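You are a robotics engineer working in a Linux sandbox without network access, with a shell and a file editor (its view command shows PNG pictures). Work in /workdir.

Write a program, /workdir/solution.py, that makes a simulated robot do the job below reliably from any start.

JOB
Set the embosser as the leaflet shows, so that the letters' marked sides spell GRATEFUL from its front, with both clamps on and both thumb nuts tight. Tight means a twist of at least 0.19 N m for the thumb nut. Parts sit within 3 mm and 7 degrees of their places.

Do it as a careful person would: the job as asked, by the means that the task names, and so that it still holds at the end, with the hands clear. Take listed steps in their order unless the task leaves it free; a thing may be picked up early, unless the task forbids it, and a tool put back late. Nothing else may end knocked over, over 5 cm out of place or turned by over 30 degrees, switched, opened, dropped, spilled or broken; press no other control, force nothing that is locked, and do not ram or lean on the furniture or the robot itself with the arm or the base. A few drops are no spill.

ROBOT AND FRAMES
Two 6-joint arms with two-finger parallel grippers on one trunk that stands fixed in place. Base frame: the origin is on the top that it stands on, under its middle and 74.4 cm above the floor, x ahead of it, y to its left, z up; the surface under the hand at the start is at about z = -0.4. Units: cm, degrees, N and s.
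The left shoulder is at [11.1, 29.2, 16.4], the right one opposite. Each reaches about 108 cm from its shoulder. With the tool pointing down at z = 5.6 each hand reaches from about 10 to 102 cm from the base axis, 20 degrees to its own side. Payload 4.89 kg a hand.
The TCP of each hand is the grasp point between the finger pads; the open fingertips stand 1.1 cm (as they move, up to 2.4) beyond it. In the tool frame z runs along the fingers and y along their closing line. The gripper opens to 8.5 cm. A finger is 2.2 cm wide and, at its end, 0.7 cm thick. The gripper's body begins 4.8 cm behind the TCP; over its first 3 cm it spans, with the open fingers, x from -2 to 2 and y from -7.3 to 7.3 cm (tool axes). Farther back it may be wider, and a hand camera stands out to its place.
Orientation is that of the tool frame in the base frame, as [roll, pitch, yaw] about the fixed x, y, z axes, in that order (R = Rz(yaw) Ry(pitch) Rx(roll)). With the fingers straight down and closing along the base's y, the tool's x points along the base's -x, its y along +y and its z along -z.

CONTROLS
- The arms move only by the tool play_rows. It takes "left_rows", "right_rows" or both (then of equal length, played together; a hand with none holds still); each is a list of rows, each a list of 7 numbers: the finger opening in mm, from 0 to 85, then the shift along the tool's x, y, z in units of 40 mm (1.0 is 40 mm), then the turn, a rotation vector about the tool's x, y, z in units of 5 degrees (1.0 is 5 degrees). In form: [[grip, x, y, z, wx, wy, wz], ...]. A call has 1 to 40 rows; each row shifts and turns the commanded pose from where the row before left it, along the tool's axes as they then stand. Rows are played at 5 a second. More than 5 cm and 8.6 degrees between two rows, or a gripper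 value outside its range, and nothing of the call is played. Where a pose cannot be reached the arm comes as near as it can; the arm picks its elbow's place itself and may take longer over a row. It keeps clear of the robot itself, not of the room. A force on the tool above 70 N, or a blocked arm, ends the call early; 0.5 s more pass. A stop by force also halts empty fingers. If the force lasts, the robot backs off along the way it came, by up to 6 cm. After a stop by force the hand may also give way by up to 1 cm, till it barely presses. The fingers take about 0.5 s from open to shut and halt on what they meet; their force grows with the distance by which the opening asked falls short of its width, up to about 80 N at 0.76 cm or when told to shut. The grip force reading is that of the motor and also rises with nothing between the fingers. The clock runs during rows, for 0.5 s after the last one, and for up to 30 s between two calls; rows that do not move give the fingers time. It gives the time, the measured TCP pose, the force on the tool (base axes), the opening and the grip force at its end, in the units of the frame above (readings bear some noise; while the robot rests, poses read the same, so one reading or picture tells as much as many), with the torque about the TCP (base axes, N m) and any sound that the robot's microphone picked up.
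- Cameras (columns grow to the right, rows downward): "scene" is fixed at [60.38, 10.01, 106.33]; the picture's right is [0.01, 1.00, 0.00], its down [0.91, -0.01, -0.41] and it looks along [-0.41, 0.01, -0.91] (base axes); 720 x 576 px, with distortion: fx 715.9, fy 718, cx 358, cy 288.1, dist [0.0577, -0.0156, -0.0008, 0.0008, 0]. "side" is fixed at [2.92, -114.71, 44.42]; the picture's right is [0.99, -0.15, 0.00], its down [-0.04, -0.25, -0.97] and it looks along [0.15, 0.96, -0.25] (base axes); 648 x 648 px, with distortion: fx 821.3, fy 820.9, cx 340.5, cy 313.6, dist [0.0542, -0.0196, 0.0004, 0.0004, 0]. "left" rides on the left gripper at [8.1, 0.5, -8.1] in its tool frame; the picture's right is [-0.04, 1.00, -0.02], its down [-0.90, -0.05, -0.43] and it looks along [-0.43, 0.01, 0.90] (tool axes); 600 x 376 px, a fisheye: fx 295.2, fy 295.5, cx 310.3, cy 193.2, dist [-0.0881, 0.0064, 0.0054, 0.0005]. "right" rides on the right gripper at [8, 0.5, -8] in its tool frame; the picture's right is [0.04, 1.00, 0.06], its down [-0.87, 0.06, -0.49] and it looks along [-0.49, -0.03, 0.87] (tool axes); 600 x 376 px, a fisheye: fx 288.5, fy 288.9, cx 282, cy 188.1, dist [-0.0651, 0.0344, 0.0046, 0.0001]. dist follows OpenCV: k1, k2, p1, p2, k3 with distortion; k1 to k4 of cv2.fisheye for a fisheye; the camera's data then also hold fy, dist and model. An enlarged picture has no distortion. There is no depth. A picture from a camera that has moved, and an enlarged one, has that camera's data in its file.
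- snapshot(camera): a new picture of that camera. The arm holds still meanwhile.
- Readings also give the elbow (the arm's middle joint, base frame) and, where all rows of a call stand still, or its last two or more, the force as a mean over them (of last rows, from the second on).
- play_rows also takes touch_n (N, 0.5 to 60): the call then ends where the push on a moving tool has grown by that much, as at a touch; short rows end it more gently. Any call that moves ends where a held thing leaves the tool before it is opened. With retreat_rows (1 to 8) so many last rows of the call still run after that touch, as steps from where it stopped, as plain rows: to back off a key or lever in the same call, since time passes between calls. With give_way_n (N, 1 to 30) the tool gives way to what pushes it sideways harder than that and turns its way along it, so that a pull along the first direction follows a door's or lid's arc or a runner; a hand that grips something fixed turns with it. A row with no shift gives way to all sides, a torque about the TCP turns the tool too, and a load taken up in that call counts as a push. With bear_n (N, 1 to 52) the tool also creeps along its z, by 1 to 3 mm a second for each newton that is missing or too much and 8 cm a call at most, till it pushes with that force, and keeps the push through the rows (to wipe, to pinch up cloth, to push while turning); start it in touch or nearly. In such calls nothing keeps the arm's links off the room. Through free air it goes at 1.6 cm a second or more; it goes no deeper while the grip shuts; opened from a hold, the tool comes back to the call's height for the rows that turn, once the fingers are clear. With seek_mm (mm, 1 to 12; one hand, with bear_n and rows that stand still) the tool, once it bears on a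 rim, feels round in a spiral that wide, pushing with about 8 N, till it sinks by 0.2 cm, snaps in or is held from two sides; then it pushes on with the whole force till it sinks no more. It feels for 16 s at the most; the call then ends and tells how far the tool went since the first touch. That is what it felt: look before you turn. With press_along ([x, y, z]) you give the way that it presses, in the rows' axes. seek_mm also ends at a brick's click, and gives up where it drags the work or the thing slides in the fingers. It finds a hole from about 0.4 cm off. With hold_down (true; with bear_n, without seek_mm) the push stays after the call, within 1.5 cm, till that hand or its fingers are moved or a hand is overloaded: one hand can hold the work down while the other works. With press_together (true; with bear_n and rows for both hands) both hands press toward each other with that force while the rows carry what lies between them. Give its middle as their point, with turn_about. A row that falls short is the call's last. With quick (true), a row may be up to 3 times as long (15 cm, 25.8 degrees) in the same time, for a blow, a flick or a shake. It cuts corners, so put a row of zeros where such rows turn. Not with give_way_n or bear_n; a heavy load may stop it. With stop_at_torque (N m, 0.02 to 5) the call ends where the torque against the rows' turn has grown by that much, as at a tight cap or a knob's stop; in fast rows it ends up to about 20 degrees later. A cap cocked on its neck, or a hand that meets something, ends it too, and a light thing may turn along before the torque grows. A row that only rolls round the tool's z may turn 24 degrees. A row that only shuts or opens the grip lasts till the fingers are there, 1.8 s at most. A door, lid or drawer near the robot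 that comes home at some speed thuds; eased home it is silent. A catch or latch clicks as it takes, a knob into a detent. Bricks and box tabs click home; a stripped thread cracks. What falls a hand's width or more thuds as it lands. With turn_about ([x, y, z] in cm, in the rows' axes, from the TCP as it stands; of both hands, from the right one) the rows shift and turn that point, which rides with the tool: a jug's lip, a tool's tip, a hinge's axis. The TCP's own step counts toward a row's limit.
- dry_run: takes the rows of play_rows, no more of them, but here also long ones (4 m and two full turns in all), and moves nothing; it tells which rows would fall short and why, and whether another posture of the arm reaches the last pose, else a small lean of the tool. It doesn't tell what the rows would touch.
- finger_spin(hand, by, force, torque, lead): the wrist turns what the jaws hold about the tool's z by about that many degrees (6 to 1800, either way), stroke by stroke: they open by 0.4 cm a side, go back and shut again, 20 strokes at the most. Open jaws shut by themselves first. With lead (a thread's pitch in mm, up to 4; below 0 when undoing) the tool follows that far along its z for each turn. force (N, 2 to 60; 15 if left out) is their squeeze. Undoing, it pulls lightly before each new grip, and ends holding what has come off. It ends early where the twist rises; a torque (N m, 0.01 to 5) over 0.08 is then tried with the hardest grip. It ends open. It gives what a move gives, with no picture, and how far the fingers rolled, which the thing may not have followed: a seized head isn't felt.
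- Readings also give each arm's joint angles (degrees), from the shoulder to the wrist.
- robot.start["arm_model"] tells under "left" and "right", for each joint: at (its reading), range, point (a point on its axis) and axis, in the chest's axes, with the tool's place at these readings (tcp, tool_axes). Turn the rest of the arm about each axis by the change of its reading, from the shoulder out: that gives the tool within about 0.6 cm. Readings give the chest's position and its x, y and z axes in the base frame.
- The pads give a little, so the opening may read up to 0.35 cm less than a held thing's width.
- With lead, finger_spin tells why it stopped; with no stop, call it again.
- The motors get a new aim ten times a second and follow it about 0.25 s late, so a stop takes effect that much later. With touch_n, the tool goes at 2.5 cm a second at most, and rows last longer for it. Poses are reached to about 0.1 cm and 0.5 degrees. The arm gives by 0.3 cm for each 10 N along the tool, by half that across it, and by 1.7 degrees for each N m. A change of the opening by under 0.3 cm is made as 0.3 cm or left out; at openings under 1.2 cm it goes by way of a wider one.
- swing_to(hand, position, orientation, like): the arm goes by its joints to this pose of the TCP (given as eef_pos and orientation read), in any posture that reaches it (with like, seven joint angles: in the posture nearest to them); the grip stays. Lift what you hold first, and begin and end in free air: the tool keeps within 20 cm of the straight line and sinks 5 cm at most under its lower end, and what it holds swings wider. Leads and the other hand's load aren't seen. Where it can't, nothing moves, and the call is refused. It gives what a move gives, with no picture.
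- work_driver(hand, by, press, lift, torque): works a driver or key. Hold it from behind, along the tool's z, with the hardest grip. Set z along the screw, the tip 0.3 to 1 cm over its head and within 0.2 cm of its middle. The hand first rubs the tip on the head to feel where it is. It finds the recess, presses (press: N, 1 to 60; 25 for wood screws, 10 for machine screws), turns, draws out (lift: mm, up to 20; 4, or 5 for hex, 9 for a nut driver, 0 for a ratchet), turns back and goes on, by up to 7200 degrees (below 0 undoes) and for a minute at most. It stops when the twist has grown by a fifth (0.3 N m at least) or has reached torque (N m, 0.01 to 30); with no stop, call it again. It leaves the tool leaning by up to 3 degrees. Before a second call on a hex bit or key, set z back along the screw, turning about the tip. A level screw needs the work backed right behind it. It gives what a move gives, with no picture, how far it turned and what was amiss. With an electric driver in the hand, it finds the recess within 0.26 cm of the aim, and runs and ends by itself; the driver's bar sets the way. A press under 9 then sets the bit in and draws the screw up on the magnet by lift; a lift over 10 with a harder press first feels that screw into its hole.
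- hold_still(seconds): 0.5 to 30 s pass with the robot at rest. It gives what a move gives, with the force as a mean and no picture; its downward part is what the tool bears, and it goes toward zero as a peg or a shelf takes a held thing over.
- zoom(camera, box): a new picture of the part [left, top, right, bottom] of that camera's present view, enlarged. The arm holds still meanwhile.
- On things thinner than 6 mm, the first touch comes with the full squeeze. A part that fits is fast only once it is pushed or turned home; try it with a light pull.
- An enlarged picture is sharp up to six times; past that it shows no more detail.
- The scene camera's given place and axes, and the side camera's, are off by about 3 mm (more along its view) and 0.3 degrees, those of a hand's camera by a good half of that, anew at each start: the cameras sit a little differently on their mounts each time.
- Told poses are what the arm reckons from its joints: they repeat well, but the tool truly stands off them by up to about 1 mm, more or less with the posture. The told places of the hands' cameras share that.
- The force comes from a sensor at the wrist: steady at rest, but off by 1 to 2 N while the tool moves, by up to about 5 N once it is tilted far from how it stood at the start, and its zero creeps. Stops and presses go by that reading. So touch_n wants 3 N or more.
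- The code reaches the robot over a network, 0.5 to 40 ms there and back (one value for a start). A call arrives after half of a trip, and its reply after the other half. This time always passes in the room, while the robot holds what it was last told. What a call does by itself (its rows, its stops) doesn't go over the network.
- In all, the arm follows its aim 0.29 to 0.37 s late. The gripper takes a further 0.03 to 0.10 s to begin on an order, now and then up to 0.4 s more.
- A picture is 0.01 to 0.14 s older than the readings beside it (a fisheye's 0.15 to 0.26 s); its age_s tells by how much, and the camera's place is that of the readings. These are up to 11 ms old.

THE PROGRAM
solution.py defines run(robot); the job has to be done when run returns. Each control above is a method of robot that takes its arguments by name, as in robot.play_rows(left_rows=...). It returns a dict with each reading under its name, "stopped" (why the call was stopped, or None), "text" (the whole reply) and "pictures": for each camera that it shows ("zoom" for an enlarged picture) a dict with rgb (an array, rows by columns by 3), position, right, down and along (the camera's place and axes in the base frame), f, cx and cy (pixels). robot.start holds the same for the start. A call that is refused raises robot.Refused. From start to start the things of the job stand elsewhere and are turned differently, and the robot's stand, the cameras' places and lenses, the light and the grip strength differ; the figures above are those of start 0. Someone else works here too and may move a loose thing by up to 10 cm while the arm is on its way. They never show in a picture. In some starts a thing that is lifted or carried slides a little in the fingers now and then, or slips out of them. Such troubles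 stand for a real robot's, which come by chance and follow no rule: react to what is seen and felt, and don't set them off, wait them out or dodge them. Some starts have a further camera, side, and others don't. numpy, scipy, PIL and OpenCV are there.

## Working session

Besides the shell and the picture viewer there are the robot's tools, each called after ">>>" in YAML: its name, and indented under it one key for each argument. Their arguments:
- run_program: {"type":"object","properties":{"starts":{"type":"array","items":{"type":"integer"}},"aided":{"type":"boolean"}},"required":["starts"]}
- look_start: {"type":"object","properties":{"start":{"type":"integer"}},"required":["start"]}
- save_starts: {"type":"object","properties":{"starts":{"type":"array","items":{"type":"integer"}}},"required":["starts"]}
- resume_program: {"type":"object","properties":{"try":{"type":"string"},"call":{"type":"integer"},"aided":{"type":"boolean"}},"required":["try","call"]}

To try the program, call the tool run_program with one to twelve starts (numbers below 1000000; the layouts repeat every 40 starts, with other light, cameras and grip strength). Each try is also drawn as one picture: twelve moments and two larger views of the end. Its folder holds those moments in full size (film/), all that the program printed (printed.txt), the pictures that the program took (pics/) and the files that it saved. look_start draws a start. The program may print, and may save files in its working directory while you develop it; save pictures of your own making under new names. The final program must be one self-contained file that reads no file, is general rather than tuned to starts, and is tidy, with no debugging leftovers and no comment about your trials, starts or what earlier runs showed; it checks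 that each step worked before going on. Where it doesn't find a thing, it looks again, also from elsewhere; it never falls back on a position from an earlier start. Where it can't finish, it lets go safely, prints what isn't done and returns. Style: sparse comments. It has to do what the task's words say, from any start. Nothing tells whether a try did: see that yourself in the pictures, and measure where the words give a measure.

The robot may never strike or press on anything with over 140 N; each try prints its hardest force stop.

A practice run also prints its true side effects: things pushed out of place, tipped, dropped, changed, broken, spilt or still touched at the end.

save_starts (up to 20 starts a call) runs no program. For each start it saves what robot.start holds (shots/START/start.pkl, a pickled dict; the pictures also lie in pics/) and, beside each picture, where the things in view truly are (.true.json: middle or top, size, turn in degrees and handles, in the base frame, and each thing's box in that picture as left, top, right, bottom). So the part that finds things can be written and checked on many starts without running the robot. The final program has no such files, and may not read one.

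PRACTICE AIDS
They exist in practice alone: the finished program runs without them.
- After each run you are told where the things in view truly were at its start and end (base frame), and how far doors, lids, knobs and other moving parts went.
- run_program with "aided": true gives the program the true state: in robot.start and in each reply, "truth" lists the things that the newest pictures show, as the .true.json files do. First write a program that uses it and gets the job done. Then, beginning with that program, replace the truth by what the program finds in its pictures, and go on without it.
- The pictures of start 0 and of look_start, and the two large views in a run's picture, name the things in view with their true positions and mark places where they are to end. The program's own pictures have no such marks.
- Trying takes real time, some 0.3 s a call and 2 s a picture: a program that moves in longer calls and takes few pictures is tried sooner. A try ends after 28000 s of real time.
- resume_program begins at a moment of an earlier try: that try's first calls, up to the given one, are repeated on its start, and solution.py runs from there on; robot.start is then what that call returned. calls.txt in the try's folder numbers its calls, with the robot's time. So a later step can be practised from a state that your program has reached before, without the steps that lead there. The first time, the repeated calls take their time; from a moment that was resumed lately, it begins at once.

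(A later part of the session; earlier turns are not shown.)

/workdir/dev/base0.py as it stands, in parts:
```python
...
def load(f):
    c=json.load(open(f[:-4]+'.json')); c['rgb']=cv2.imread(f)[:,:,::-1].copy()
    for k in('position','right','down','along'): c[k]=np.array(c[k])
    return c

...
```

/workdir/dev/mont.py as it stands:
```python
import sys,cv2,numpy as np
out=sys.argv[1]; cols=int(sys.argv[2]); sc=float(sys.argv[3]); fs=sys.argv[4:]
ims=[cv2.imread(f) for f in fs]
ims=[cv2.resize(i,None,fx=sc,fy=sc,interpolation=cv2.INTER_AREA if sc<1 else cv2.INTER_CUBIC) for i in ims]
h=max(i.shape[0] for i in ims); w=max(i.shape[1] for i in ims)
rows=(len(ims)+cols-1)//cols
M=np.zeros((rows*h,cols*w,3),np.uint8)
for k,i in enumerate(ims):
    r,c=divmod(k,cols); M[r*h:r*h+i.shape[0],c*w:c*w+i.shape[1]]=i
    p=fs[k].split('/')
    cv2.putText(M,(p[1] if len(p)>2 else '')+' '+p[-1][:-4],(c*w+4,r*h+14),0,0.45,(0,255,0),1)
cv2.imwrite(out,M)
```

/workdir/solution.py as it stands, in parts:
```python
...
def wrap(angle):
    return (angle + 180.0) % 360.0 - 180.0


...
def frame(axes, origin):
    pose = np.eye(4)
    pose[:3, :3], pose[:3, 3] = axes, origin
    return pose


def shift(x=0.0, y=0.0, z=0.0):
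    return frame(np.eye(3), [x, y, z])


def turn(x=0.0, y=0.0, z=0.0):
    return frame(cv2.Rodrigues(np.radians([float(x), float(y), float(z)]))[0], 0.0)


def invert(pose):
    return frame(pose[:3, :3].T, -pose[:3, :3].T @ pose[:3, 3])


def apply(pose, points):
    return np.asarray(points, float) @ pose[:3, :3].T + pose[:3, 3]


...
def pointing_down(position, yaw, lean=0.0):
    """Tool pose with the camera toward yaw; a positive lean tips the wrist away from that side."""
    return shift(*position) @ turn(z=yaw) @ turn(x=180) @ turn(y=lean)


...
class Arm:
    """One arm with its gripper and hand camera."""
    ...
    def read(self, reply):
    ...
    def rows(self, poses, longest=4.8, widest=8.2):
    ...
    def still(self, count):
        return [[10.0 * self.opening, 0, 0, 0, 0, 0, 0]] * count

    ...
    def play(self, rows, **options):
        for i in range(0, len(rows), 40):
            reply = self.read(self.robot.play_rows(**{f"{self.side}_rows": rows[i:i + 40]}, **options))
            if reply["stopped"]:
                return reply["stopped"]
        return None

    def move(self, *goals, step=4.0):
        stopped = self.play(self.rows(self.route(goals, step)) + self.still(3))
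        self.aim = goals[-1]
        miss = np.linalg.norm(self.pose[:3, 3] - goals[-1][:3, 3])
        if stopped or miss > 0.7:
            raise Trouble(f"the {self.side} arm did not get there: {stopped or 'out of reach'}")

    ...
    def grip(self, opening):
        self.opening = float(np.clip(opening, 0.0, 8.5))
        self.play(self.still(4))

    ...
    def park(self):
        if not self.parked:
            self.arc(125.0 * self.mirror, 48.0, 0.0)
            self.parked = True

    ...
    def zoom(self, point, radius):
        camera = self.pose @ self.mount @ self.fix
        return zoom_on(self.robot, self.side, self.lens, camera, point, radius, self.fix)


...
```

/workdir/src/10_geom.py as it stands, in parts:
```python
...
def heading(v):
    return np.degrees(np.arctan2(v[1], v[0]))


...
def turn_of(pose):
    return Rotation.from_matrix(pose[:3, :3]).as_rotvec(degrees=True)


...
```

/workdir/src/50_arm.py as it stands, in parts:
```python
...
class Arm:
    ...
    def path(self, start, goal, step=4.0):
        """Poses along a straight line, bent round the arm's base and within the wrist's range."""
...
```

```bash
cd /workdir && python3 dev/mont.py view/a.png 6 0.5 $(ls runs/008_start7/pics/*zoom.png | awk 'NR%2==1' | head -18) && python3 dev/mont.py view/b.png 3 0.8 $(ls runs/003_start7/pics/*zoom.png | head -6) && python3 dev/mont.py view/c.png 5 0.55 $(ls runs/006_start7/pics/*zoom.png | head -10)
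```

```text
(no output)
```

View /workdir/view/a.png

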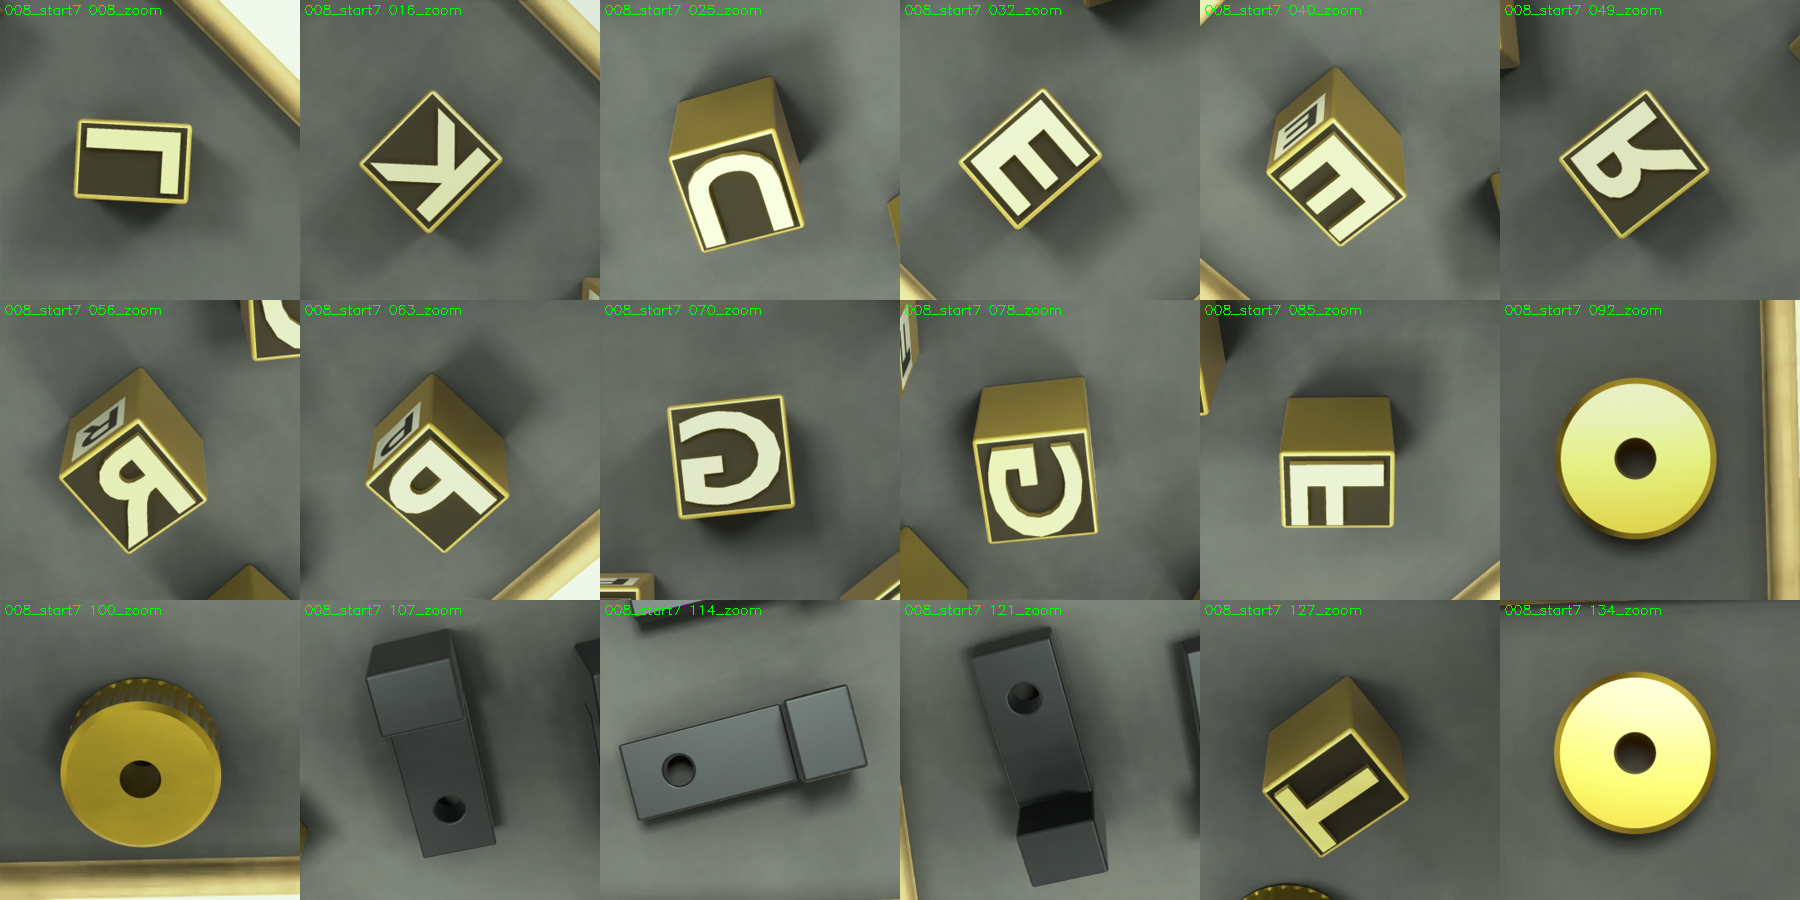

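View /workdir/view/b.png

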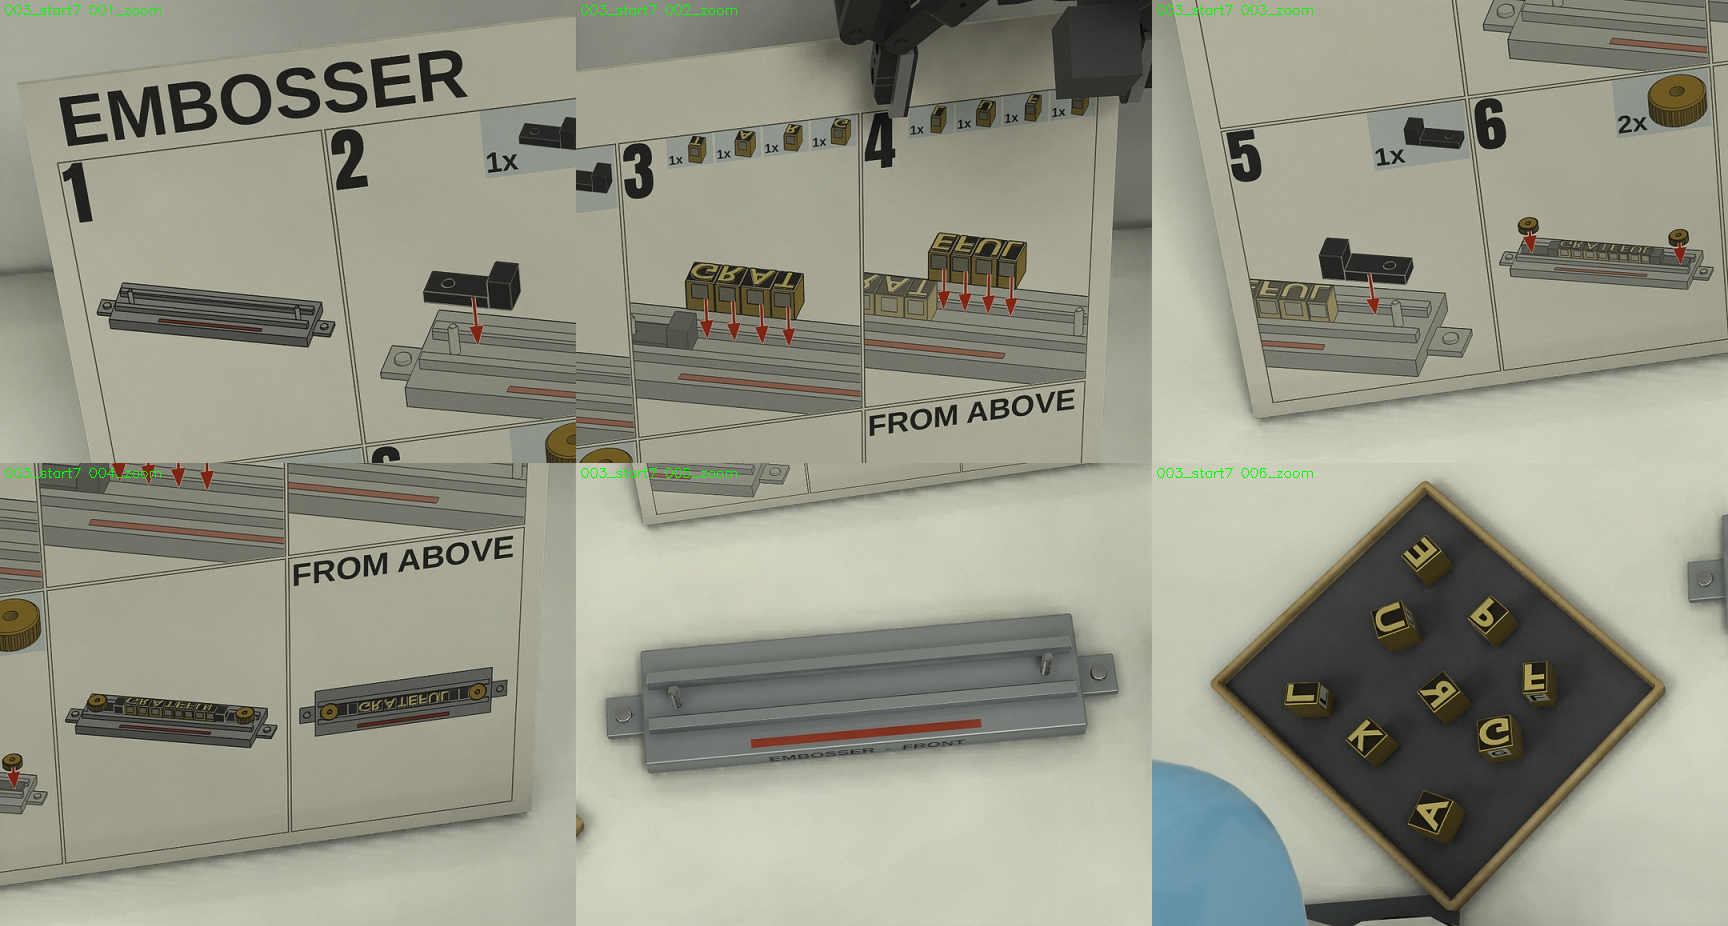

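View /workdir/view/c.png

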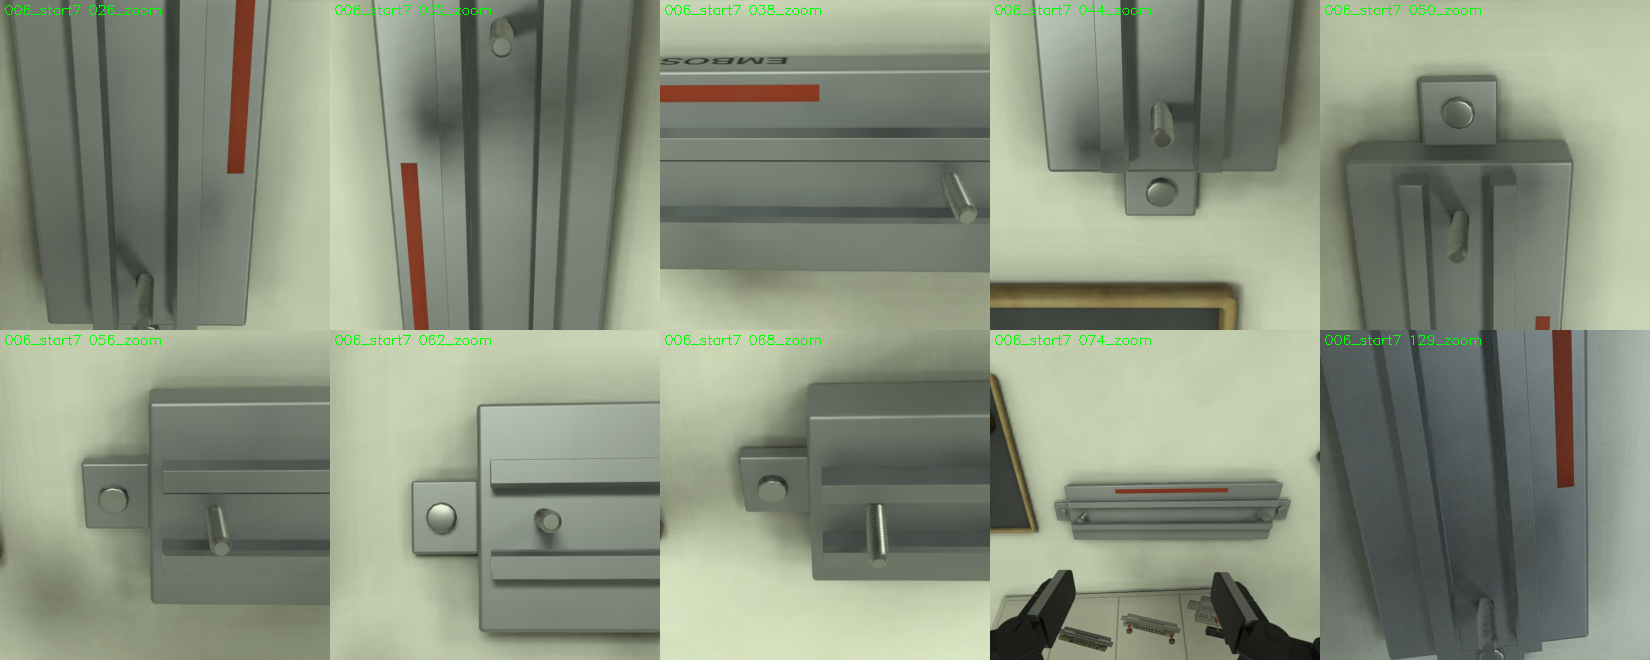

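```bash
cd /workdir && cat > /tmp/p.py <<'E'
import sys; sys.path.insert(0,'dev')
from lib import *
d,st=pickle.load(open('dev/fix7c.pkl','rb'))
print(d)
for p,f in st: print(np.round(p[:3,3],3),heading(p[:3,0]),np.round(f[:3,3],3),turn_of(f))
E
python3 /tmp/p.py; grep ITEM runs/008_start7/printed.txt; cat runs/006_start7/calls.txt | head -5; python3 dev/partdims.py 2>&1 | grep -v relief | cut -c1-200
```

```text
{'L': np.float64(13.397703006332966), 'W': np.float64(3.734985838745667), 'H': np.float64(1.7215370803907462), 'bv': np.float64(0.10705488640516195), 'wl': np.float64(12.980764978175333), 'wi': np.float64(1.1302144664853104), 'wj': np.float64(1.003866031827541), 'wk': np.float64(0.6929212608554922), 'wo': np.float64(1.8476114085785336), 'wh': np.float64(0.8430648032537473), 'tw': np.float64(1.2469277448270033), 'tl': np.float64(15.752955932877502), 'th': np.float64(0.49151726478988206), 'sx': np.float64(11.260583140230594), 'sr': np.float64(0.319659652171419), 'sr2': np.float64(0.2099166832975418), 'sh': np.float64(2.3005369737510506), 'bx': np.float64(14.673288560640904), 'br': np.float64(0.4914398175566174), 'bh': np.float64(0.3306423147053708), 'sl': np.float64(6.987794280749265), 's0': np.float64(-3.262051588069935), 's1': np.float64(-2.7322368439528844)}
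[34.161  3.165  1.228] -89.13885839311496 [ 0.225 -0.139 -0.08 ] [ 0.14455744 -0.06239212 -0.22713835]
[34.263  3.231  1.173] -89.06629791704388 [-0.121  0.115  0.5  ] [ 0.10776735  0.35637878 -0.19215286]
ITEM ('letter l stamp', [27.7, 41.2, 1.4], -3.0, 2)
ITEM ('letter k', [24.9, 37.4, 1.2], -135, 1)
ITEM ('letter u stamp', [31.9, 36.3, 1.4], 17.0, 3)
ITEM ('letter e stamp', [36.1, 34.7, 1.4], 41.0, 3)
ITEM ('letter a stamp', [20.1, 33.4, 1.4], 157.0, 1)
ITEM ('letter r stamp', [27.2, 33.2, 1.4], 38.0, 3)
ITEM ('letter p stamp', [31.8, 30.5, 1.3], -135.0, 3)
ITEM ('letter g stamp', [24.5, 29.9, 1.4], -84.0, 3)
ITEM ('letter f stamp', [27.6, 27.6, 1.4], -89.0, 3)
ITEM ('thumb nut', [23.1, -19.2, 0.6], 142.0, 3)
ITEM ('end clamp', [28.4, -24.9, 1.1], 103.0, 3)
ITEM ('end clamp', [33.3, -24.9, 1.1], 104.0, 3)
ITEM ('letter t stamp', [23.7, -27.4, 1.3], -53.0, 3)
ITEM ('thumb nut', [22.8, -32.1, 0.6], -165.0, 3)
1 7.5 s play_rows
2 16.1 s play_rows
3 16.1 s snapshot
4 16.1 s snapshot
5 24.9 s play_rows
letter l stamp [27.7, 41.2, 1.4] share 0.87 {'w': 0.672, 'd': 0.932, 'b': 0.081, 'h': 2.608}
[27.759 41.157 -0.109] -2.57 fix [ 0.205 -0.145 -0.045] [ 0.07  0.05 -0.25]
letter k [24.9, 37.4, 1.2] share 0.85 {'w': 0.848, 'd': 0.935, 'b': 0.074, 'h': 2.46}
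[24.88  37.348 -0.079] -134.54 fix [ 0.205 -0.145 -0.045] [ 0.07  0.05 -0.25]
letter u stamp [31.9, 36.3, 1.4] share 0.69 {'w': 0.914, 'd': 0.94, 'b': 0.082, 'h': 2.599}
[31.97  36.284 -0.12 ] 16.99 fix [ 0.205 -0.145 -0.045] [ 0.07  0.05 -0.25]
letter e stamp [36.1, 34.7, 1.4] share 0.62 {'w': 0.735, 'd': 0.918, 'b': 0.048, 'h': 2.707}
[36.086 34.647 -0.204] 41.2 fix [ 0.205 -0.145 -0.045] [ 0.07  0.05 -0.25]
letter a stamp [20.1, 33.4, 1.4] share 0.76 {'w': 0.989, 'd': 0.927, 'b': 0.047, 'h': 2.604}
[ 2.0083e+01  3.3359e+01 -1.6000e-02] 156.6 fix [ 0.205 -0.145 -0.045] [ 0.07  0.05 -0.25]
letter r stamp [27.2, 33.2, 1.4] share 0.63 {'w': 0.852, 'd': 0.926, 'b': 0.077, 'h': 2.613}
[27.227 33.233 -0.052] 38.31 fix [ 0.205 -0.145 -0.045] [ 0.07  0.05 -0.25]
letter p stamp [31.8, 30.5, 1.3] share 0.57 {'w': 0.783, 'd': 0.94, 'b': 0.092, 'h': 2.437}
[31.864 30.485 -0.063] -134.56 fix [ 0.205 -0.145 -0.045] [ 0.07  0.05 -0.25]
letter g stamp [24.5, 29.9, 1.4] share 0.73 {'w': 0.953, 'd': 0.931, 'b': 0.044, 'h': 2.661}
[24.471 29.846 -0.132] -83.98 fix [ 0.205 -0.145 -0.045] [ 0.07  0.05 -0.25]
letter f stamp [27.6, 27.6, 1.4] share 0.70 {'w': 0.71, 'd': 0.94, 'b': 0.069, 'h': 2.625}
[27.662 27.618 -0.041] -89.45 fix [ 0.205 -0.145 -0.045] [ 0.07  0.05 -0.25]
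thumb nut [23.1, -19.2, 0.6] share 0.69 {'R': 1.402, 'z0': 0.043, 'z1': 1.172, 'h': 1.3, 'r': 0.352, 'r2': 1.294}
[ 23.048 -19.192  -0.087] 142.0 fix [ 0.205 -0.145 -0.045] [ 0.07  0.05 -0.25]
end clamp [28.4, -24.9, 1.1] share 0.62 {'a': 1.252, 'w': 0.939, 'w2': 0.936, 'b': 2.712, 'c': 4.237, 't': 1.046, 'h': 2.412, 'r': 0.379}
[ 28.701 -26.356  -0.129] 102.89 fix [ 0.205 -0.145 -0.045] [ 0.07  0.05 -0.25]
end clamp [33.3, -24.9, 1.1] share 0.59 {'a': 1.241, 'w': 0.929, 'w2': 0.93, 'b': 2.62, 'c': 4.143, 't': 1.287, 'h': 2.582, 'r': 0.377}
[ 33.611 -26.268  -0.222] 104.32 fix [ 0.205 -0.145 -0.045] [ 0.07  0.05 -0.25]
letter t stamp [23.7, -27.4, 1.3] share 0.72 {'w': 0.83, 'd': 0.947, 'b': 0.082, 'h': 2.585}
[ 23.682 -27.449  -0.078] -52.69 fix [ 0.205 -0.145 -0.045] [ 0.07  0.05 -0.25]
thumb nut [22.8, -32.1, 0.6] share 0.51 {'R': 1.361, 'z0': -0.055, 'z1': 1.095, 'h': 1.3, 'r': 0.352, 'r2': 1.282}
[ 2.2743e+01 -3.2134e+01 -2.0000e-03] -165.0 fix [ 0.205 -0.145 -0.045] [ 0.07  0.05 -0.25]
```

```bash
cd /workdir && cat > /tmp/t1.py <<'E'

RAIL=shift(34.161,3.165,1.2)@turn(z=-89.14); S=1.04
W=dict(G=1.85,R=1.65,A=1.95,T=1.55,E=1.45,F=1.35,U=1.75,L=1.25)
P=dict(L=(27.759,41.157,-2.57),U=(31.97,36.284,17),E=(36.086,34.647,41.2),A=(20.083,33.36,156.6),R=(27.227,33.233,38.3),G=(24.471,29.846,-84),F=(27.662,27.618,-89.45),T=(23.682,-27.449,-52.7),
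 c1=(28.701,-26.356,102.9),c2=(33.611,-26.268,104.3),n1=(23.048,-19.192,0),n2=(22.743,-32.134,0))
def rep(A,t): print(t,np.round(apply(invert(RAIL),A.pose[:3,3]),3),'F',A.force,'T',A.torque,'w',A.width,A.reply['left_finger_force'],A.reply['stopped'],A.reply.get('sound'))
def pick(A,name,g,op,close):
    p=shift(P[name][0],P[name][1],0)@turn(z=P[name][2])@g
    A.opening=op
    A.move(shift(z=12-A.aim[2,3])@A.aim if A.aim[2,3]<12 else A.aim@shift(z=-1),shift(z=max(A.aim[2,3],12)-p[2,3])@p,shift(z=3)@p)
    A.play(A.rows([p],0.5)+A.still(2),touch_n=6); A.aim=p; rep(A,'down '+name)
    A.grip(close); rep(A,'grip')
    A.move(shift(z=8)@p)
def place(A,goal,g,side=0.0):
    p=goal@shift(x=side)@g
    A.move(shift(z=7)@p,shift(z=3)@p)
    A.play(A.rows([shift(z=.15)@p],0.3)+A.still(2),touch_n=5); A.aim=shift(z=.15)@p; rep(A,'  in')
    if A.reply['stopped']: A.aim=frame(p[:3,:3],[p[0,3],p[1,3],A.pose[2,3]]); return
    if side:
        p=goal@g; A.play(A.rows([shift(z=.15)@p],0.3)+A.still(2),touch_n=5); A.aim=shift(z=.15)@p; rep(A,'  side')
    A.play(A.rows([shift(z=-.4)@p],0.2)+A.still(2),touch_n=4); A.aim=frame(p[:3,:3],[p[0,3],p[1,3],A.pose[2,3]]); rep(A,'  floor')
def release(A,at):
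    A.zoom(at,3)
    A.grip(A.width+.7); rep(A,'  open'); A.move(shift(z=5)@A.aim); A.zoom(at,4)
def run(robot):
    A=Arm(robot,'left'); B=Arm(robot,'right')
    for a in(A,B): a.move(shift(z=38-a.aim[2,3])@a.aim)
    B.park()
    g=pointing_down([4*S-1.2,0,1.15+2.42],180)
    pick(A,'c1',g,3.0,1.3); place(A,RAIL@shift(x=-10.83*S),g); release(A,apply(RAIL,[-9,0,1]))
    x=-6.83
    for k in 'GRATEFUL':
        x+=.095+W[k]/2
        g=pointing_down([1.15-W[k]*S/2,0,1.2+2.42],180 if k not in 'A' else 180)
        pick(A,k,g,2.7,1.3); place(A,RAIL@shift(x=x*S),g,.25); release(A,apply(RAIL,[x,0,1.5]))
        x+=W[k]/2
    g=pointing_down([4*S-1.2,0,1.15+2.42],180)
    pick(A,'c2',g,3.0,1.3); place(A,RAIL@shift(x=10.83*S)@turn(z=180),g); release(A,apply(RAIL,[9,0,1]))
    g=pointing_down([0,0,.4+2.38],180)
    pick(A,'n1',turn(z=-89)@g,3.8,2.1); A.move(shift(z=3)@A.aim)
    p=RAIL@shift(x=-10.83*S,z=2.3)@g
    A.move(shift(z=5)@p,shift(z=1)@p); A.zoom(apply(RAIL,[-11.2,0,3]),3)
    A.play(A.rows([shift(z=-1)@p],0.2)+A.still(2),touch_n=4); rep(A,'nut'); print(A.reply['text']); A.zoom(apply(RAIL,[-11.2,0,3]),3)
    print('\n'*3000)
E
cat src/*.py /tmp/t1.py > solution.py
```

```text
(no output)
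```

>>> run_program:
  starts: [7]

```text
start 7: the program crashed; ended at 49 s after 18 calls; force stops 0; side effects: none; picture: runs/010_start7/film.png
truly, at the start (base frame, cm): letter g stamp middle [24.5, 29.9, 1.4], turned -84.0 degrees; letter r stamp middle [27.2, 33.2, 1.4], turned 38.0 degrees; letter a stamp middle [20.1, 33.4, 1.4], turned 157.0 degrees; letter t stamp middle [23.7, -27.4, 1.3], turned -53.0 degrees; letter e stamp middle [36.1, 34.7, 1.4], turned 41.0 degrees; letter f stamp middle [27.6, 27.6, 1.4], turned -89.0 degrees; letter u stamp middle [31.9, 36.3, 1.4], turned 17.0 degrees; letter l stamp middle [27.7, 41.2, 1.4], turned -3.0 degrees; end clamp middle [28.4, -24.9, 1.1], turned 103.0 degrees; end clamp middle [33.3, -24.9, 1.1], turned 104.0 degrees; thumb nut middle [23.1, -19.2, 0.6], turned 142.0 degrees; thumb nut middle [22.8, -32.1, 0.6], turned -165.0 degrees; leaflet middle [58.1, -3.5, 12.6], turned -86.0 degrees; bead jar middle [64.0, -37.2, 4.6], turned 150.0 degrees; letter p stamp middle [31.8, 30.5, 1.3], turned -135.0 degrees; clamp tray middle [28.5, -25.8, 0.0], turned -88.0 degrees
truly, at the end (base frame, cm): letter g stamp middle [24.5, 29.9, 1.4], turned -84.0 degrees; letter r stamp middle [27.2, 33.2, 1.4], turned 38.0 degrees; letter a stamp middle [20.1, 33.4, 1.4], turned 157.0 degrees; letter t stamp middle [23.7, -27.4, 1.3], turned -53.0 degrees; letter e stamp middle [36.1, 34.7, 1.4], turned 41.0 degrees; letter f stamp middle [27.6, 27.6, 1.4], turned -89.0 degrees; letter u stamp middle [31.9, 36.3, 1.4], turned 17.0 degrees; letter l stamp middle [27.7, 41.2, 1.4], turned -3.0 degrees; end clamp middle [34.1, 13.1, 2.4], turned -89.0 degrees; end clamp middle [33.3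, -24.9, 1.1], turned 104.0 degrees; thumb nut middle [23.1, -19.2, 0.6], turned 142.0 degrees; thumb nut middle [22.8, -32.1, 0.6], turned -165.0 degrees; letter p stamp middle [31.8, 30.5, 1.3], turned -135.0 degrees; letter k stamp middle [24.9, 37.4, 1.2], turned -135.0 degrees; type tray middle [28.4, 34.0, 0.1], turned -135.0 degrees; cap nut middle [14.6, 68.7, 0.2], turned -86.0 degrees
down c1 [26.51 -6.52  2.41] F [-0.3  0.3  1.1] T [-0.03 -0.04 -0.01] w 3.0 0.1 None None
grip [26.5   -6.519  2.42 ] F [0.2 0.1 0.7] T [ 0.01  0.02 -0.01] w 1.95 47.7 None None
  in [-8.316  0.014  3.96 ] F [ 0.4  0.3 -0.1] T [-0.05  0.07  0.01] w 1.91 47.5 None None
  floor [-8.315  0.034  3.7  ] F [0.5 0.2 1.2] T [-0.03  0.06  0.02] w 1.91 47.6 stopped in row 4 (left hand): the force on the tool changed by as much as was asked; the commanded pose now lies on the row's line, as far along as the tool got None
  open [-8.315  0.034  3.7  ] F [0.2 0.2 0.9] T [-0.02  0.03  0.02] w 2.64 0.0 None None
down G [-26.647  -9.262   4.35 ] F [-0.1  0.2  0.5] T [ 0.   -0.01 -0.01] w 2.64 0.0 None None
grip [-26.647  -9.272   4.35 ] F [-0.2  0.4  0.4] T [-0.02 -0.01  0.  ] w 1.35 0.1 None None
Traceback (most recent call last):
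  File "solution.py", line 486, in run
    pick(A,k,g,2.7,1.3); place(A,RAIL@shift(x=x*S),g,.25); release(A,apply(RAIL,[x,0,1.5]))
    ~~~~^^^^^^^^^^^^^^^
  File "solution.py", line 464, in pick
    A.move(shift(z=8)@p)
    ~~~~~~^^^^^^^^^^^^^^
  File "solution.py", line 398, in move
    raise Trouble(f"the {self.side} arm did not get there: {stopped or 'out of reach'}")
<run_path>.Trouble: the left arm did not get there: out of reach
```

```bash
cd /workdir && python3 - <<'E'
s=open('/tmp/t1.py').read()
a=s.index("    x=-6.83"); b=s.index("    g=pointing_down([0,0,.4+2.38],180)")
s=s[:a]+s[b:]
s=s.replace("    print('\\n'*3000)","""    for i in range(4):
        A.read(robot.finger_spin(hand='left',by=360,force=20,lead=1.0,torque=0.25)); print(A.reply['text'][:600]); rep(A,'spin'); A.zoom(apply(RAIL,[-11.2,0,2.5]),3)
    print(list(A.reply))""")
open('/tmp/t2.py','w').write(s)
E
cat src/*.py /tmp/t2.py > solution.py
```

```text
(no output)
```

>>> run_program:
  starts: [7]

```text
start 7: the program ran to its end; ended at 176 s after 31 calls; force stops 0; side effects: the hand isn't clear of type clamp0; picture: runs/011_start7/film.png
truly, at the start (base frame, cm): letter g stamp middle [24.5, 29.9, 1.4], turned -84.0 degrees; letter r stamp middle [27.2, 33.2, 1.4], turned 38.0 degrees; letter a stamp middle [20.1, 33.4, 1.4], turned 157.0 degrees; letter t stamp middle [23.7, -27.4, 1.3], turned -53.0 degrees; letter e stamp middle [36.1, 34.7, 1.4], turned 41.0 degrees; letter f stamp middle [27.6, 27.6, 1.4], turned -89.0 degrees; letter u stamp middle [31.9, 36.3, 1.4], turned 17.0 degrees; letter l stamp middle [27.7, 41.2, 1.4], turned -3.0 degrees; end clamp middle [28.4, -24.9, 1.1], turned 103.0 degrees; end clamp middle [33.3, -24.9, 1.1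], turned 104.0 degrees; thumb nut middle [23.1, -19.2, 0.6], turned 142.0 degrees; thumb nut middle [22.8, -32.1, 0.6], turned -165.0 degrees; leaflet middle [58.1, -3.5, 12.6], turned -86.0 degrees; bead jar middle [64.0, -37.2, 4.6], turned 150.0 degrees; letter p stamp middle [31.8, 30.5, 1.3], turned -135.0 degrees; clamp tray middle [28.5, -25.8, 0.0], turned -88.0 degrees
truly, at the end (base frame, cm): letter g stamp middle [24.5, 29.9, 1.4], turned -84.0 degrees; letter r stamp middle [27.2, 33.2, 1.4], turned 38.0 degrees; letter a stamp middle [20.1, 33.4, 1.4], turned 157.0 degrees; letter t stamp middle [23.7, -27.4, 1.3], turned -53.0 degrees; letter e stamp middle [36.1, 34.7, 1.4], turned 41.0 degrees; letter f stamp middle [27.6, 27.6, 1.4], turned -89.0 degrees; letter u stamp middle [31.9, 36.3, 1.4], turned 17.0 degrees; letter l stamp middle [27.7, 41.2, 1.4], turned -3.0 degrees; end clamp middle [34.1, 12.9, 2.4], turned -89.0 degrees; end clamp middle [33.3, -24.9, 1.1], turned 104.0 degrees; thumb nut middle [34.0, 14.5, 3.0], turned 135.0 degrees; thumb nut middle [22.8, -32.1, 0.6], turned -165.0 degrees; letter p stamp middle [31.8, 30.5, 1.3], turned -135.0 degrees; type tray middle [28.4, 34.0, 0.1], turned -135.0 degrees; letter k stamp middle [24.9, 37.4, 1.2], turned -135.0 degrees; leaflet middle [58.1, -3.5, 12.6], turned -86.0 degrees
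n: [179.2, -0.3, 90.8]
left_ft_force: [-0.2, 0.2, 0.5]
left_mean force: [-0.23, 0.26, 0.4]
left_ft_torque: [-0.01, -0.02, 0.0]
left_gripper_width: 4.09
left_finger_force: 0.0
left_joint angles: [24.9, 1.1, 0.0, 137.5, 139.2, 90.6, -64.3]
left_elbow: [6.51, 40.99, 58.91]
right_eef_pos: [-21.54, -81.28, 38.04]
right_orientation: [-179.9, 0.3, 39.0]
right_ft_force: [0.1, -0.3, -0.6]
right_mean force: [0.17, -0.48, -0.46]
right_ft_torque: [0.04, 0.0, 0.0]
right_gripper_width: 8.51
right_finger_force: 0.1
right_joint angles: [-141.2, -4.2
spin [-1.1336e+01 -1.0000e-03  4.1600e+00] F [-0.2  0.2  0.5] T [-0.01 -0.02  0.  ] w 4.09 0.0 None None
time: 145.1
left_eef_pos: [33.99, 14.47, 5.35]
left_orientation: [179.2, -0.2, 90.9]
left_ft_force: [-0.7, 0.4, 0.1]
left_mean force: [-0.55, 0.54, 0.25]
left_ft_torque: [-0.04, -0.1, -0.01]
left_gripper_width: 4.09
left_finger_force: 0.2
left_joint angles: [24.9, 1.1, 0.0, 137.5, 139.3, 90.5, -64.2]
left_elbow: [6.51, 40.99, 58.91]
right_eef_pos: [-21.54, -81.28, 38.04]
right_orientation: [-179.9, 0.3, 39.0]
right_ft_force: [0.2, -0.6, -0.5]
right_mean force: [0.15, -0.55, -0.44]
right_ft_torque: [0.09, 0.03, 0.01]
right_gripper_width: 8.51
right_finger_force: 0.0
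right_joint angles: [-141.2,
spin [-1.1306e+01 -1.0000e-03  4.1500e+00] F [-0.7  0.4  0.1] T [-0.04 -0.1  -0.01] w 4.09 0.2 None None
time: 175.6
left_eef_pos: [34.0, 14.6, 5.31]
left_orientation: [179.4, -0.5, 90.3]
left_ft_force: [0.0, 0.3, 0.3]
left_mean force: [-0.1, -0.06, 0.22]
left_ft_torque: [-0.01, 0.0, 0.0]
left_gripper_width: 4.09
left_finger_force: 0.1
left_joint angles: [24.9, 1.2, 0.0, 137.4, 138.9, 90.7, -64.9]
left_elbow: [6.51, 40.99, 58.91]
right_eef_pos: [-21.54, -81.28, 38.04]
right_orientation: [-179.9, 0.3, 39.0]
right_ft_force: [0.3, -0.4, -0.2]
right_mean force: [0.16, -0.54, -0.36]
right_ft_torque: [0.05, 0.04, 0.01]
right_gripper_width: 8.51
right_finger_force: 0.0
right_joint angles: [-141.2, -4.2,
spin [-1.1436e+01  1.1000e-02  4.1100e+00] F [0.  0.3 0.3] T [-0.01  0.    0.  ] w 4.09 0.1 None None
['stopped', 'text', 'time', 'left_eef_pos', 'left_orientation', 'left_ft_force', 'left_mean force', 'left_ft_torque', 'left_gripper_width', 'left_finger_force', 'left_joint angles', 'left_elbow', 'right_eef_pos', 'right_orientation', 'right_ft_force', 'right_mean force', 'right_ft_torque', 'right_gripper_width', 'right_finger_force', 'right_joint angles', 'right_elbow', 'chest position', 'chest axes', 'fingers rolled', 'strokes', 'pictures']
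```

```bash
cd /workdir && grep -v -E '^(left_|right_|chest)' runs/011_start7/printed.txt; cat runs/011_start7/calls.txt | tail -14; python3 dev/mont.py view/a.png 4 0.6 runs/011_start7/pics/*zoom.png
```

```text
down c1 [26.53 -6.54  2.42] F [0.1 0.1 1. ] T [0.01 0.02 0.  ] w 3.0 0.1 None None
grip [26.52 -6.54  2.43] F [0.4 0.3 0.9] T [-0.02  0.05 -0.02] w 1.91 47.6 None None
  in [-8.306e+00  4.000e-03  3.940e+00] F [ 0.4  0.2 -0.1] T [-0.04  0.07  0.  ] w 1.91 47.5 None None
  floor [-8.305  0.044  3.71 ] F [0.7 0.  0.7] T [0.   0.08 0.02] w 1.91 47.7 stopped in row 4 (left hand): the force on the tool changed by as much as was asked; the commanded pose now lies on the row's line, as far along as the tool got None
  open [-8.305  0.044  3.7  ] F [0.3 0.1 0.9] T [0.   0.04 0.02] w 2.64 0.0 None None
down n1 [ 22.156 -11.405   1.57 ] F [-0.1  0.1  0.7] T [0. 0. 0.] w 3.83 0.1 None None
grip [ 22.156 -11.395   1.58 ] F [0.  0.3 0.7] T [-0.03 -0.01  0.01] w 2.77 46.7 None None
nut [-11.286   0.028   4.36 ] F [-1.   0.2  0.9] T [ 0.03 -0.1  -0.01] w 2.71 46.1 stopped in row 11 (left hand): the force on the tool changed by as much as was asked; the commanded pose now lies on the row's line, as far along as the tool got None
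time: 57.6
left joints allow a turn about the tool's z of: [110.0, -240.0]
stopped in row 11 (left hand): the force on the tool changed by as much as was asked; the commanded pose now lies on the row's line, as far along as the tool got
time: 86.6
spin [-11.276   0.018   4.25 ] F [0.  0.5 0.8] T [-0.06 -0.02 -0.01] w 4.09 0.1 None None
time: 115.4
spin [-1.1336e+01 -1.0000e-03  4.1600e+00] F [-0.2  0.2  0.5] T [-0.01 -0.02  0.  ] w 4.09 0.0 None None
time: 145.1
spin [-1.1306e+01 -1.0000e-03  4.1500e+00] F [-0.7  0.4  0.1] T [-0.04 -0.1  -0.01] w 4.09 0.2 None None
time: 175.6
spin [-1.1436e+01  1.1000e-02  4.1100e+00] F [0.  0.3 0.3] T [-0.01  0.    0.  ] w 4.09 0.1 None None
['stopped', 'text', 'time', 'left_eef_pos', 'left_orientation', 'left_ft_force', 'left_mean force', 'left_ft_torque', 'left_gripper_width', 'left_finger_force', 'left_joint angles', 'left_elbow', 'right_eef_pos', 'right_orientation', 'right_ft_force', 'right_mean force', 'right_ft_torque', 'right_gripper_width', 'right_finger_force', 'right_joint angles', 'right_elbow', 'chest position', 'chest axes', 'fingers rolled', 'strokes', 'pictures']
18 49.9 s play_rows
19 51.3 s play_rows
20 54.8 s play_rows
21 54.8 s zoom
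22 57.6 s play_rows
23 57.6 s zoom
24 86.6 s finger_spin
25 86.6 s zoom
26 115.4 s finger_spin
27 115.4 s zoom
28 145.1 s finger_spin
29 145.1 s zoom
30 175.6 s finger_spin
31 175.6 s zoom
```

View /workdir/view/a.png

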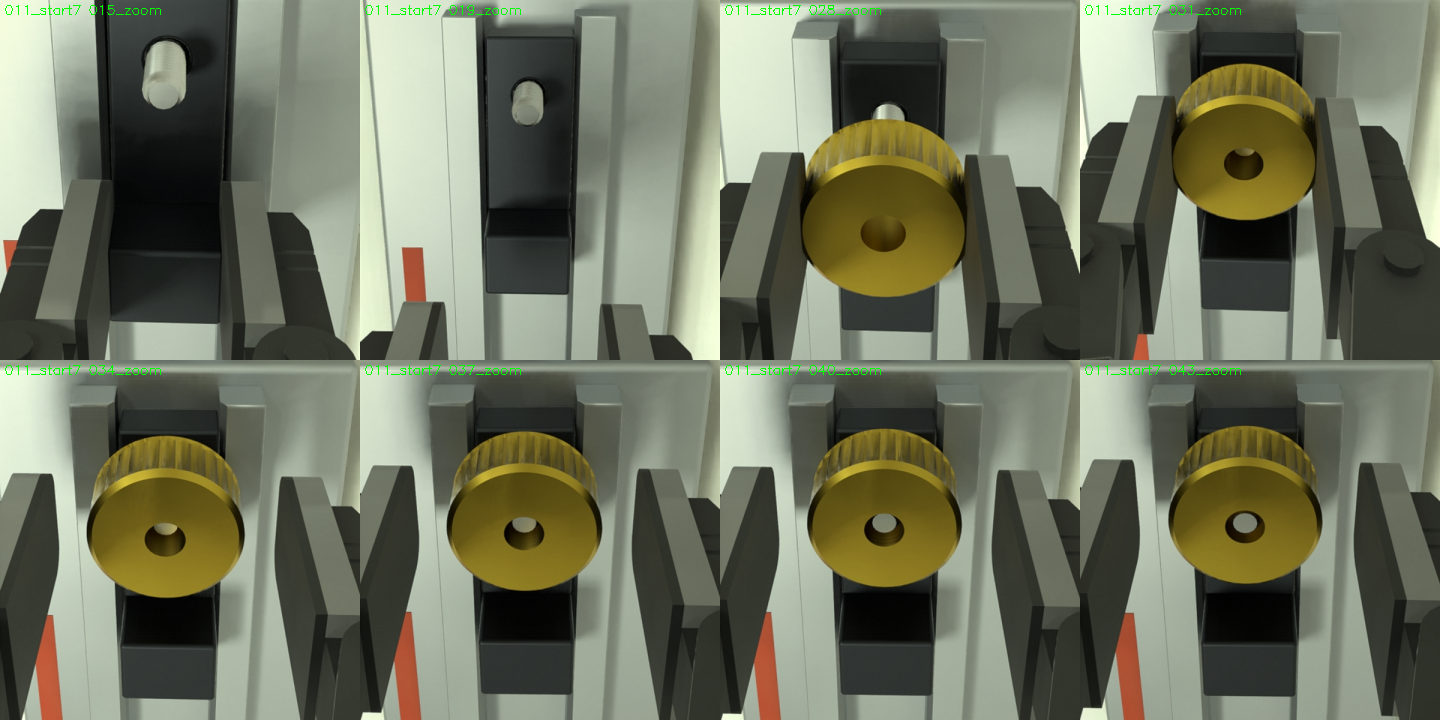

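```bash
cd /workdir && python3 - <<'E'
s=open('/tmp/t1.py').read()
s=s[:s.index("def run(")]+'''
def run(robot):
    A=Arm(robot,'left'); print(robot.start.keys())
    def at(a,z=3.9): return RAIL@shift(x=-10.83*S)@pointing_down([0,0,z],180-a)
    A.move(at(0,4.3),at(0)); rep(A,'here')
    A.opening=3.25
    tot=0
    for stroke in range(9):
        A.move(at(-40)); A.grip(2.3); rep(A,'grip')
        for a in range(-35,41,5):
            A.play(A.rows([at(a)])+A.still(2)); A.aim=at(a); tot+=5
            print(tot,round(wrap(heading(A.pose[:3,0])-heading(at(0)[:3,0])),1),A.torque[2],A.force,[k for k in A.reply if 'sound' in k or 'hear' in k],A.reply['stopped'])
        A.grip(3.25)
    print(A.reply['text'])
'''
s=s.replace("def run(robot):\n    A=Arm(robot,'left')","def run(robot):\n    import pickle; st=pickle.load(open('/workdir/shots/7/start.pkl','rb')); r=robot.hold_still(seconds=0.5); st.update({k:v for k,v in r.items() if k!='pictures'}); robot.start=st\n    A=Arm(robot,'left')")
open('/tmp/t3.py','w').write(s)
E
cat src/*.py /tmp/t3.py > solution.py
```

```text
(no output)
```

>>> resume_program:
  try: "011_start7"
  call: 30

```text
start 7: the program ran to its end; ended at 419 s after 173 calls; force stops 0; side effects: the hand isn't clear of type clamp0; picture: runs/012_start7/film.png
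truly, at the start (base frame, cm): letter g stamp middle [24.5, 29.9, 1.4], turned -84.0 degrees; letter r stamp middle [27.2, 33.2, 1.4], turned 38.0 degrees; letter a stamp middle [20.1, 33.4, 1.4], turned 157.0 degrees; letter t stamp middle [23.7, -27.4, 1.3], turned -53.0 degrees; letter e stamp middle [36.1, 34.7, 1.4], turned 41.0 degrees; letter f stamp middle [27.6, 27.6, 1.4], turned -89.0 degrees; letter u stamp middle [31.9, 36.3, 1.4], turned 17.0 degrees; letter l stamp middle [27.7, 41.2, 1.4], turned -3.0 degrees; end clamp middle [28.4, -24.9, 1.1], turned 103.0 degrees; end clamp middle [33.3, -24.9, 1.1], turned 104.0 degrees; thumb nut middle [23.1, -19.2, 0.6], turned 142.0 degrees; thumb nut middle [22.8, -32.1, 0.6], turned -165.0 degrees; leaflet middle [58.1, -3.5, 12.6], turned -86.0 degrees; bead jar middle [64.0, -37.2, 4.6], turned 150.0 degrees; letter p stamp middle [31.8, 30.5, 1.3], turned -135.0 degrees; clamp tray middle [28.5, -25.8, 0.0], turned -88.0 degrees
truly, at the end (base frame, cm): letter g stamp middle [24.5, 29.9, 1.4], turned -84.0 degrees; letter r stamp middle [27.2, 33.2, 1.4], turned 38.0 degrees; letter a stamp middle [20.1, 33.4, 1.4], turned 157.0 degrees; letter t stamp middle [23.7, -27.4, 1.3], turned -53.0 degrees; letter e stamp middle [36.1, 34.7, 1.4], turned 41.0 degrees; letter f stamp middle [27.6, 27.6, 1.4], turned -89.0 degrees; letter u stamp middle [31.9, 36.3, 1.4], turned 17.0 degrees; letter l stamp middle [27.7, 41.2, 1.4], turned -3.0 degrees; end clamp middle [34.1, 12.9, 2.4], turned -89.0 degrees; end clamp middle [33.3, -24.9, 1.1], turned 104.0 degrees; thumb nut middle [34.0, 14.5, 2.9], turned 91.0 degrees; thumb nut middle [22.8, -32.1, 0.6], turned -165.0 degrees; letter p stamp middle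 [31.8, 30.5, 1.3], turned -135.0 degrees; type tray middle [28.4, 34.0, 0.1], turned -135.0 degrees; letter k stamp middle [24.9, 37.4, 1.2], turned -135.0 degrees; leaflet middle [58.1, -3.5, 12.6], turned -86.0 degrees
 0.0 [1.4 0.  0.4] [] None
535 -14.0 0.3 [-1.2  0.7  1.1] [] None
540 -19.0 0.31 [1.6 0.1 0.2] [] None
545 -23.9 0.4 [-1.3  1.1  0.6] [] None
550 -29.1 0.23 [0.8 0.4 0.4] [] None
555 -34.3 0.18 [-0.9  0.9  0.3] [] None
560 -39.4 0.03 [-3.2  0.5  0.4] [] None
grip [-11.245   0.078   3.91 ] F [3.3 0.2 0.6] T [ 0.07 -0.21  0.14] w 2.77 37.9 None None
565 36.1 0.41 [1.3 3.9 0.4] [] None
570 31.0 0.27 [0.8 3.  0.5] [] None
575 25.8 0.08 [0.2 1.  0.5] [] None
580 20.5 -0.01 [-0.7  0.1  0.3] [] None
585 16.0 0.29 [-0.3  0.6  0.5] [] None
590 11.4 0.5 [ 0.5 -0.4  0.5] [] None
595 6.1 0.4 [ 0.4 -0.4  0.6] [] None
600 0.9 0.2 [-0.6  0.5  1.8] [] None
605 -4.4 0.16 [0.  0.4 0.5] [] None
610 -9.3 0.01 [-0.4  0.6  1.6] [] None
615 -14.0 0.2 [-0.5  1.1  2.5] [] None
620 -18.8 0.45 [0.3 0.5 0.7] [] None
625 -23.9 0.41 [ 0.9 -0.4  0.6] [] None
630 -29.0 0.28 [0.3 0.1 0. ] [] None
635 -34.0 0.14 [-0.7  0.9 -0.1] [] None
640 -39.6 0.03 [-1.7  1.2  2.1] [] None
grip [-11.306   0.039   3.95 ] F [0.2 4.4 0.7] T [-0.16  0.16  0.06] w 2.77 37.8 None None
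645 36.3 0.35 [-0.3  0.6  0.3] [] None
650 31.1 0.22 [-0.6  1.   1.5] [] None
655 25.9 0.08 [-0.6  0.8  1.2] [] None
660 20.7 0.03 [-0.9 -0.1  0.2] [] None
665 15.9 0.3 [-0.9  0.3  0.2] [] None
670 11.3 0.5 [-0.4  0.3  0. ] [] None
675 6.0 0.26 [-1.3  1.1  2.8] [] None
680 1.0 0.27 [0.  0.2 0.2] [] None
685 -4.3 0.22 [-2.1 -0.6  1.1] [] None
690 -9.5 0.09 [-1.7  1.2  1.6] [] None
695 -13.9 0.21 [-2.1  1.   1.3] [] None
700 -18.8 0.47 [-0.5  0.7  1.3] [] None
705 -23.6 0.36 [-1.3  1.1  3.1] [] None
710 -29.1 0.28 [-0.9  1.3  1.9] [] None
715 -34.0 0.17 [-0.1  0.8  0.7] [] None
720 -39.4 0.11 [-1.6  0.7  1.3] [] None
time: 419.0
left_eef_pos: [33.98, 14.42, 5.09]
left_orientation: [-179.8, -0.1, 51.4]
left_ft_force: [-0.3, 0.5, 0.2]
left_mean force: [-0.31, 0.52, 0.44]
left_ft_torque: [-0.06, -0.05, 0.0]
left_gripper_width: 3.23
left_finger_force: 0.1
left_joint angles: [24.7, 1.7, 0.0, 137.2, 138.8, 90.1, -103.8]
left_elbow: [6.9, 40.81, 58.91]
right_eef_pos: [-21.53, -81.27, 38.05]
right_orientation: [-179.9, 0.3, 39.0]
right_ft_force: [0.3, -0.6, 0.0]
right_mean force: [0.3, -0.65, -0.06]
right_ft_torque: [0.1, 0.04, 0.01]
right_gripper_width: 8.51
right_finger_force: 0.1
right_joint angles: [-141.2, -4.2, 0.0, 89.2, 85.3, 90.1, -0.2]
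right_elbow: [8.91, -40.59, 58.8]
left joints allow a turn about the tool's z of: [70.0, -280.0]
chest position: [-0.0, -0.0, 16.4]
chest axes: [[1.0, 0.0, 0.0], [0.0, 1.0, 0.0], [0.0, 0.0, 1.0]]
```

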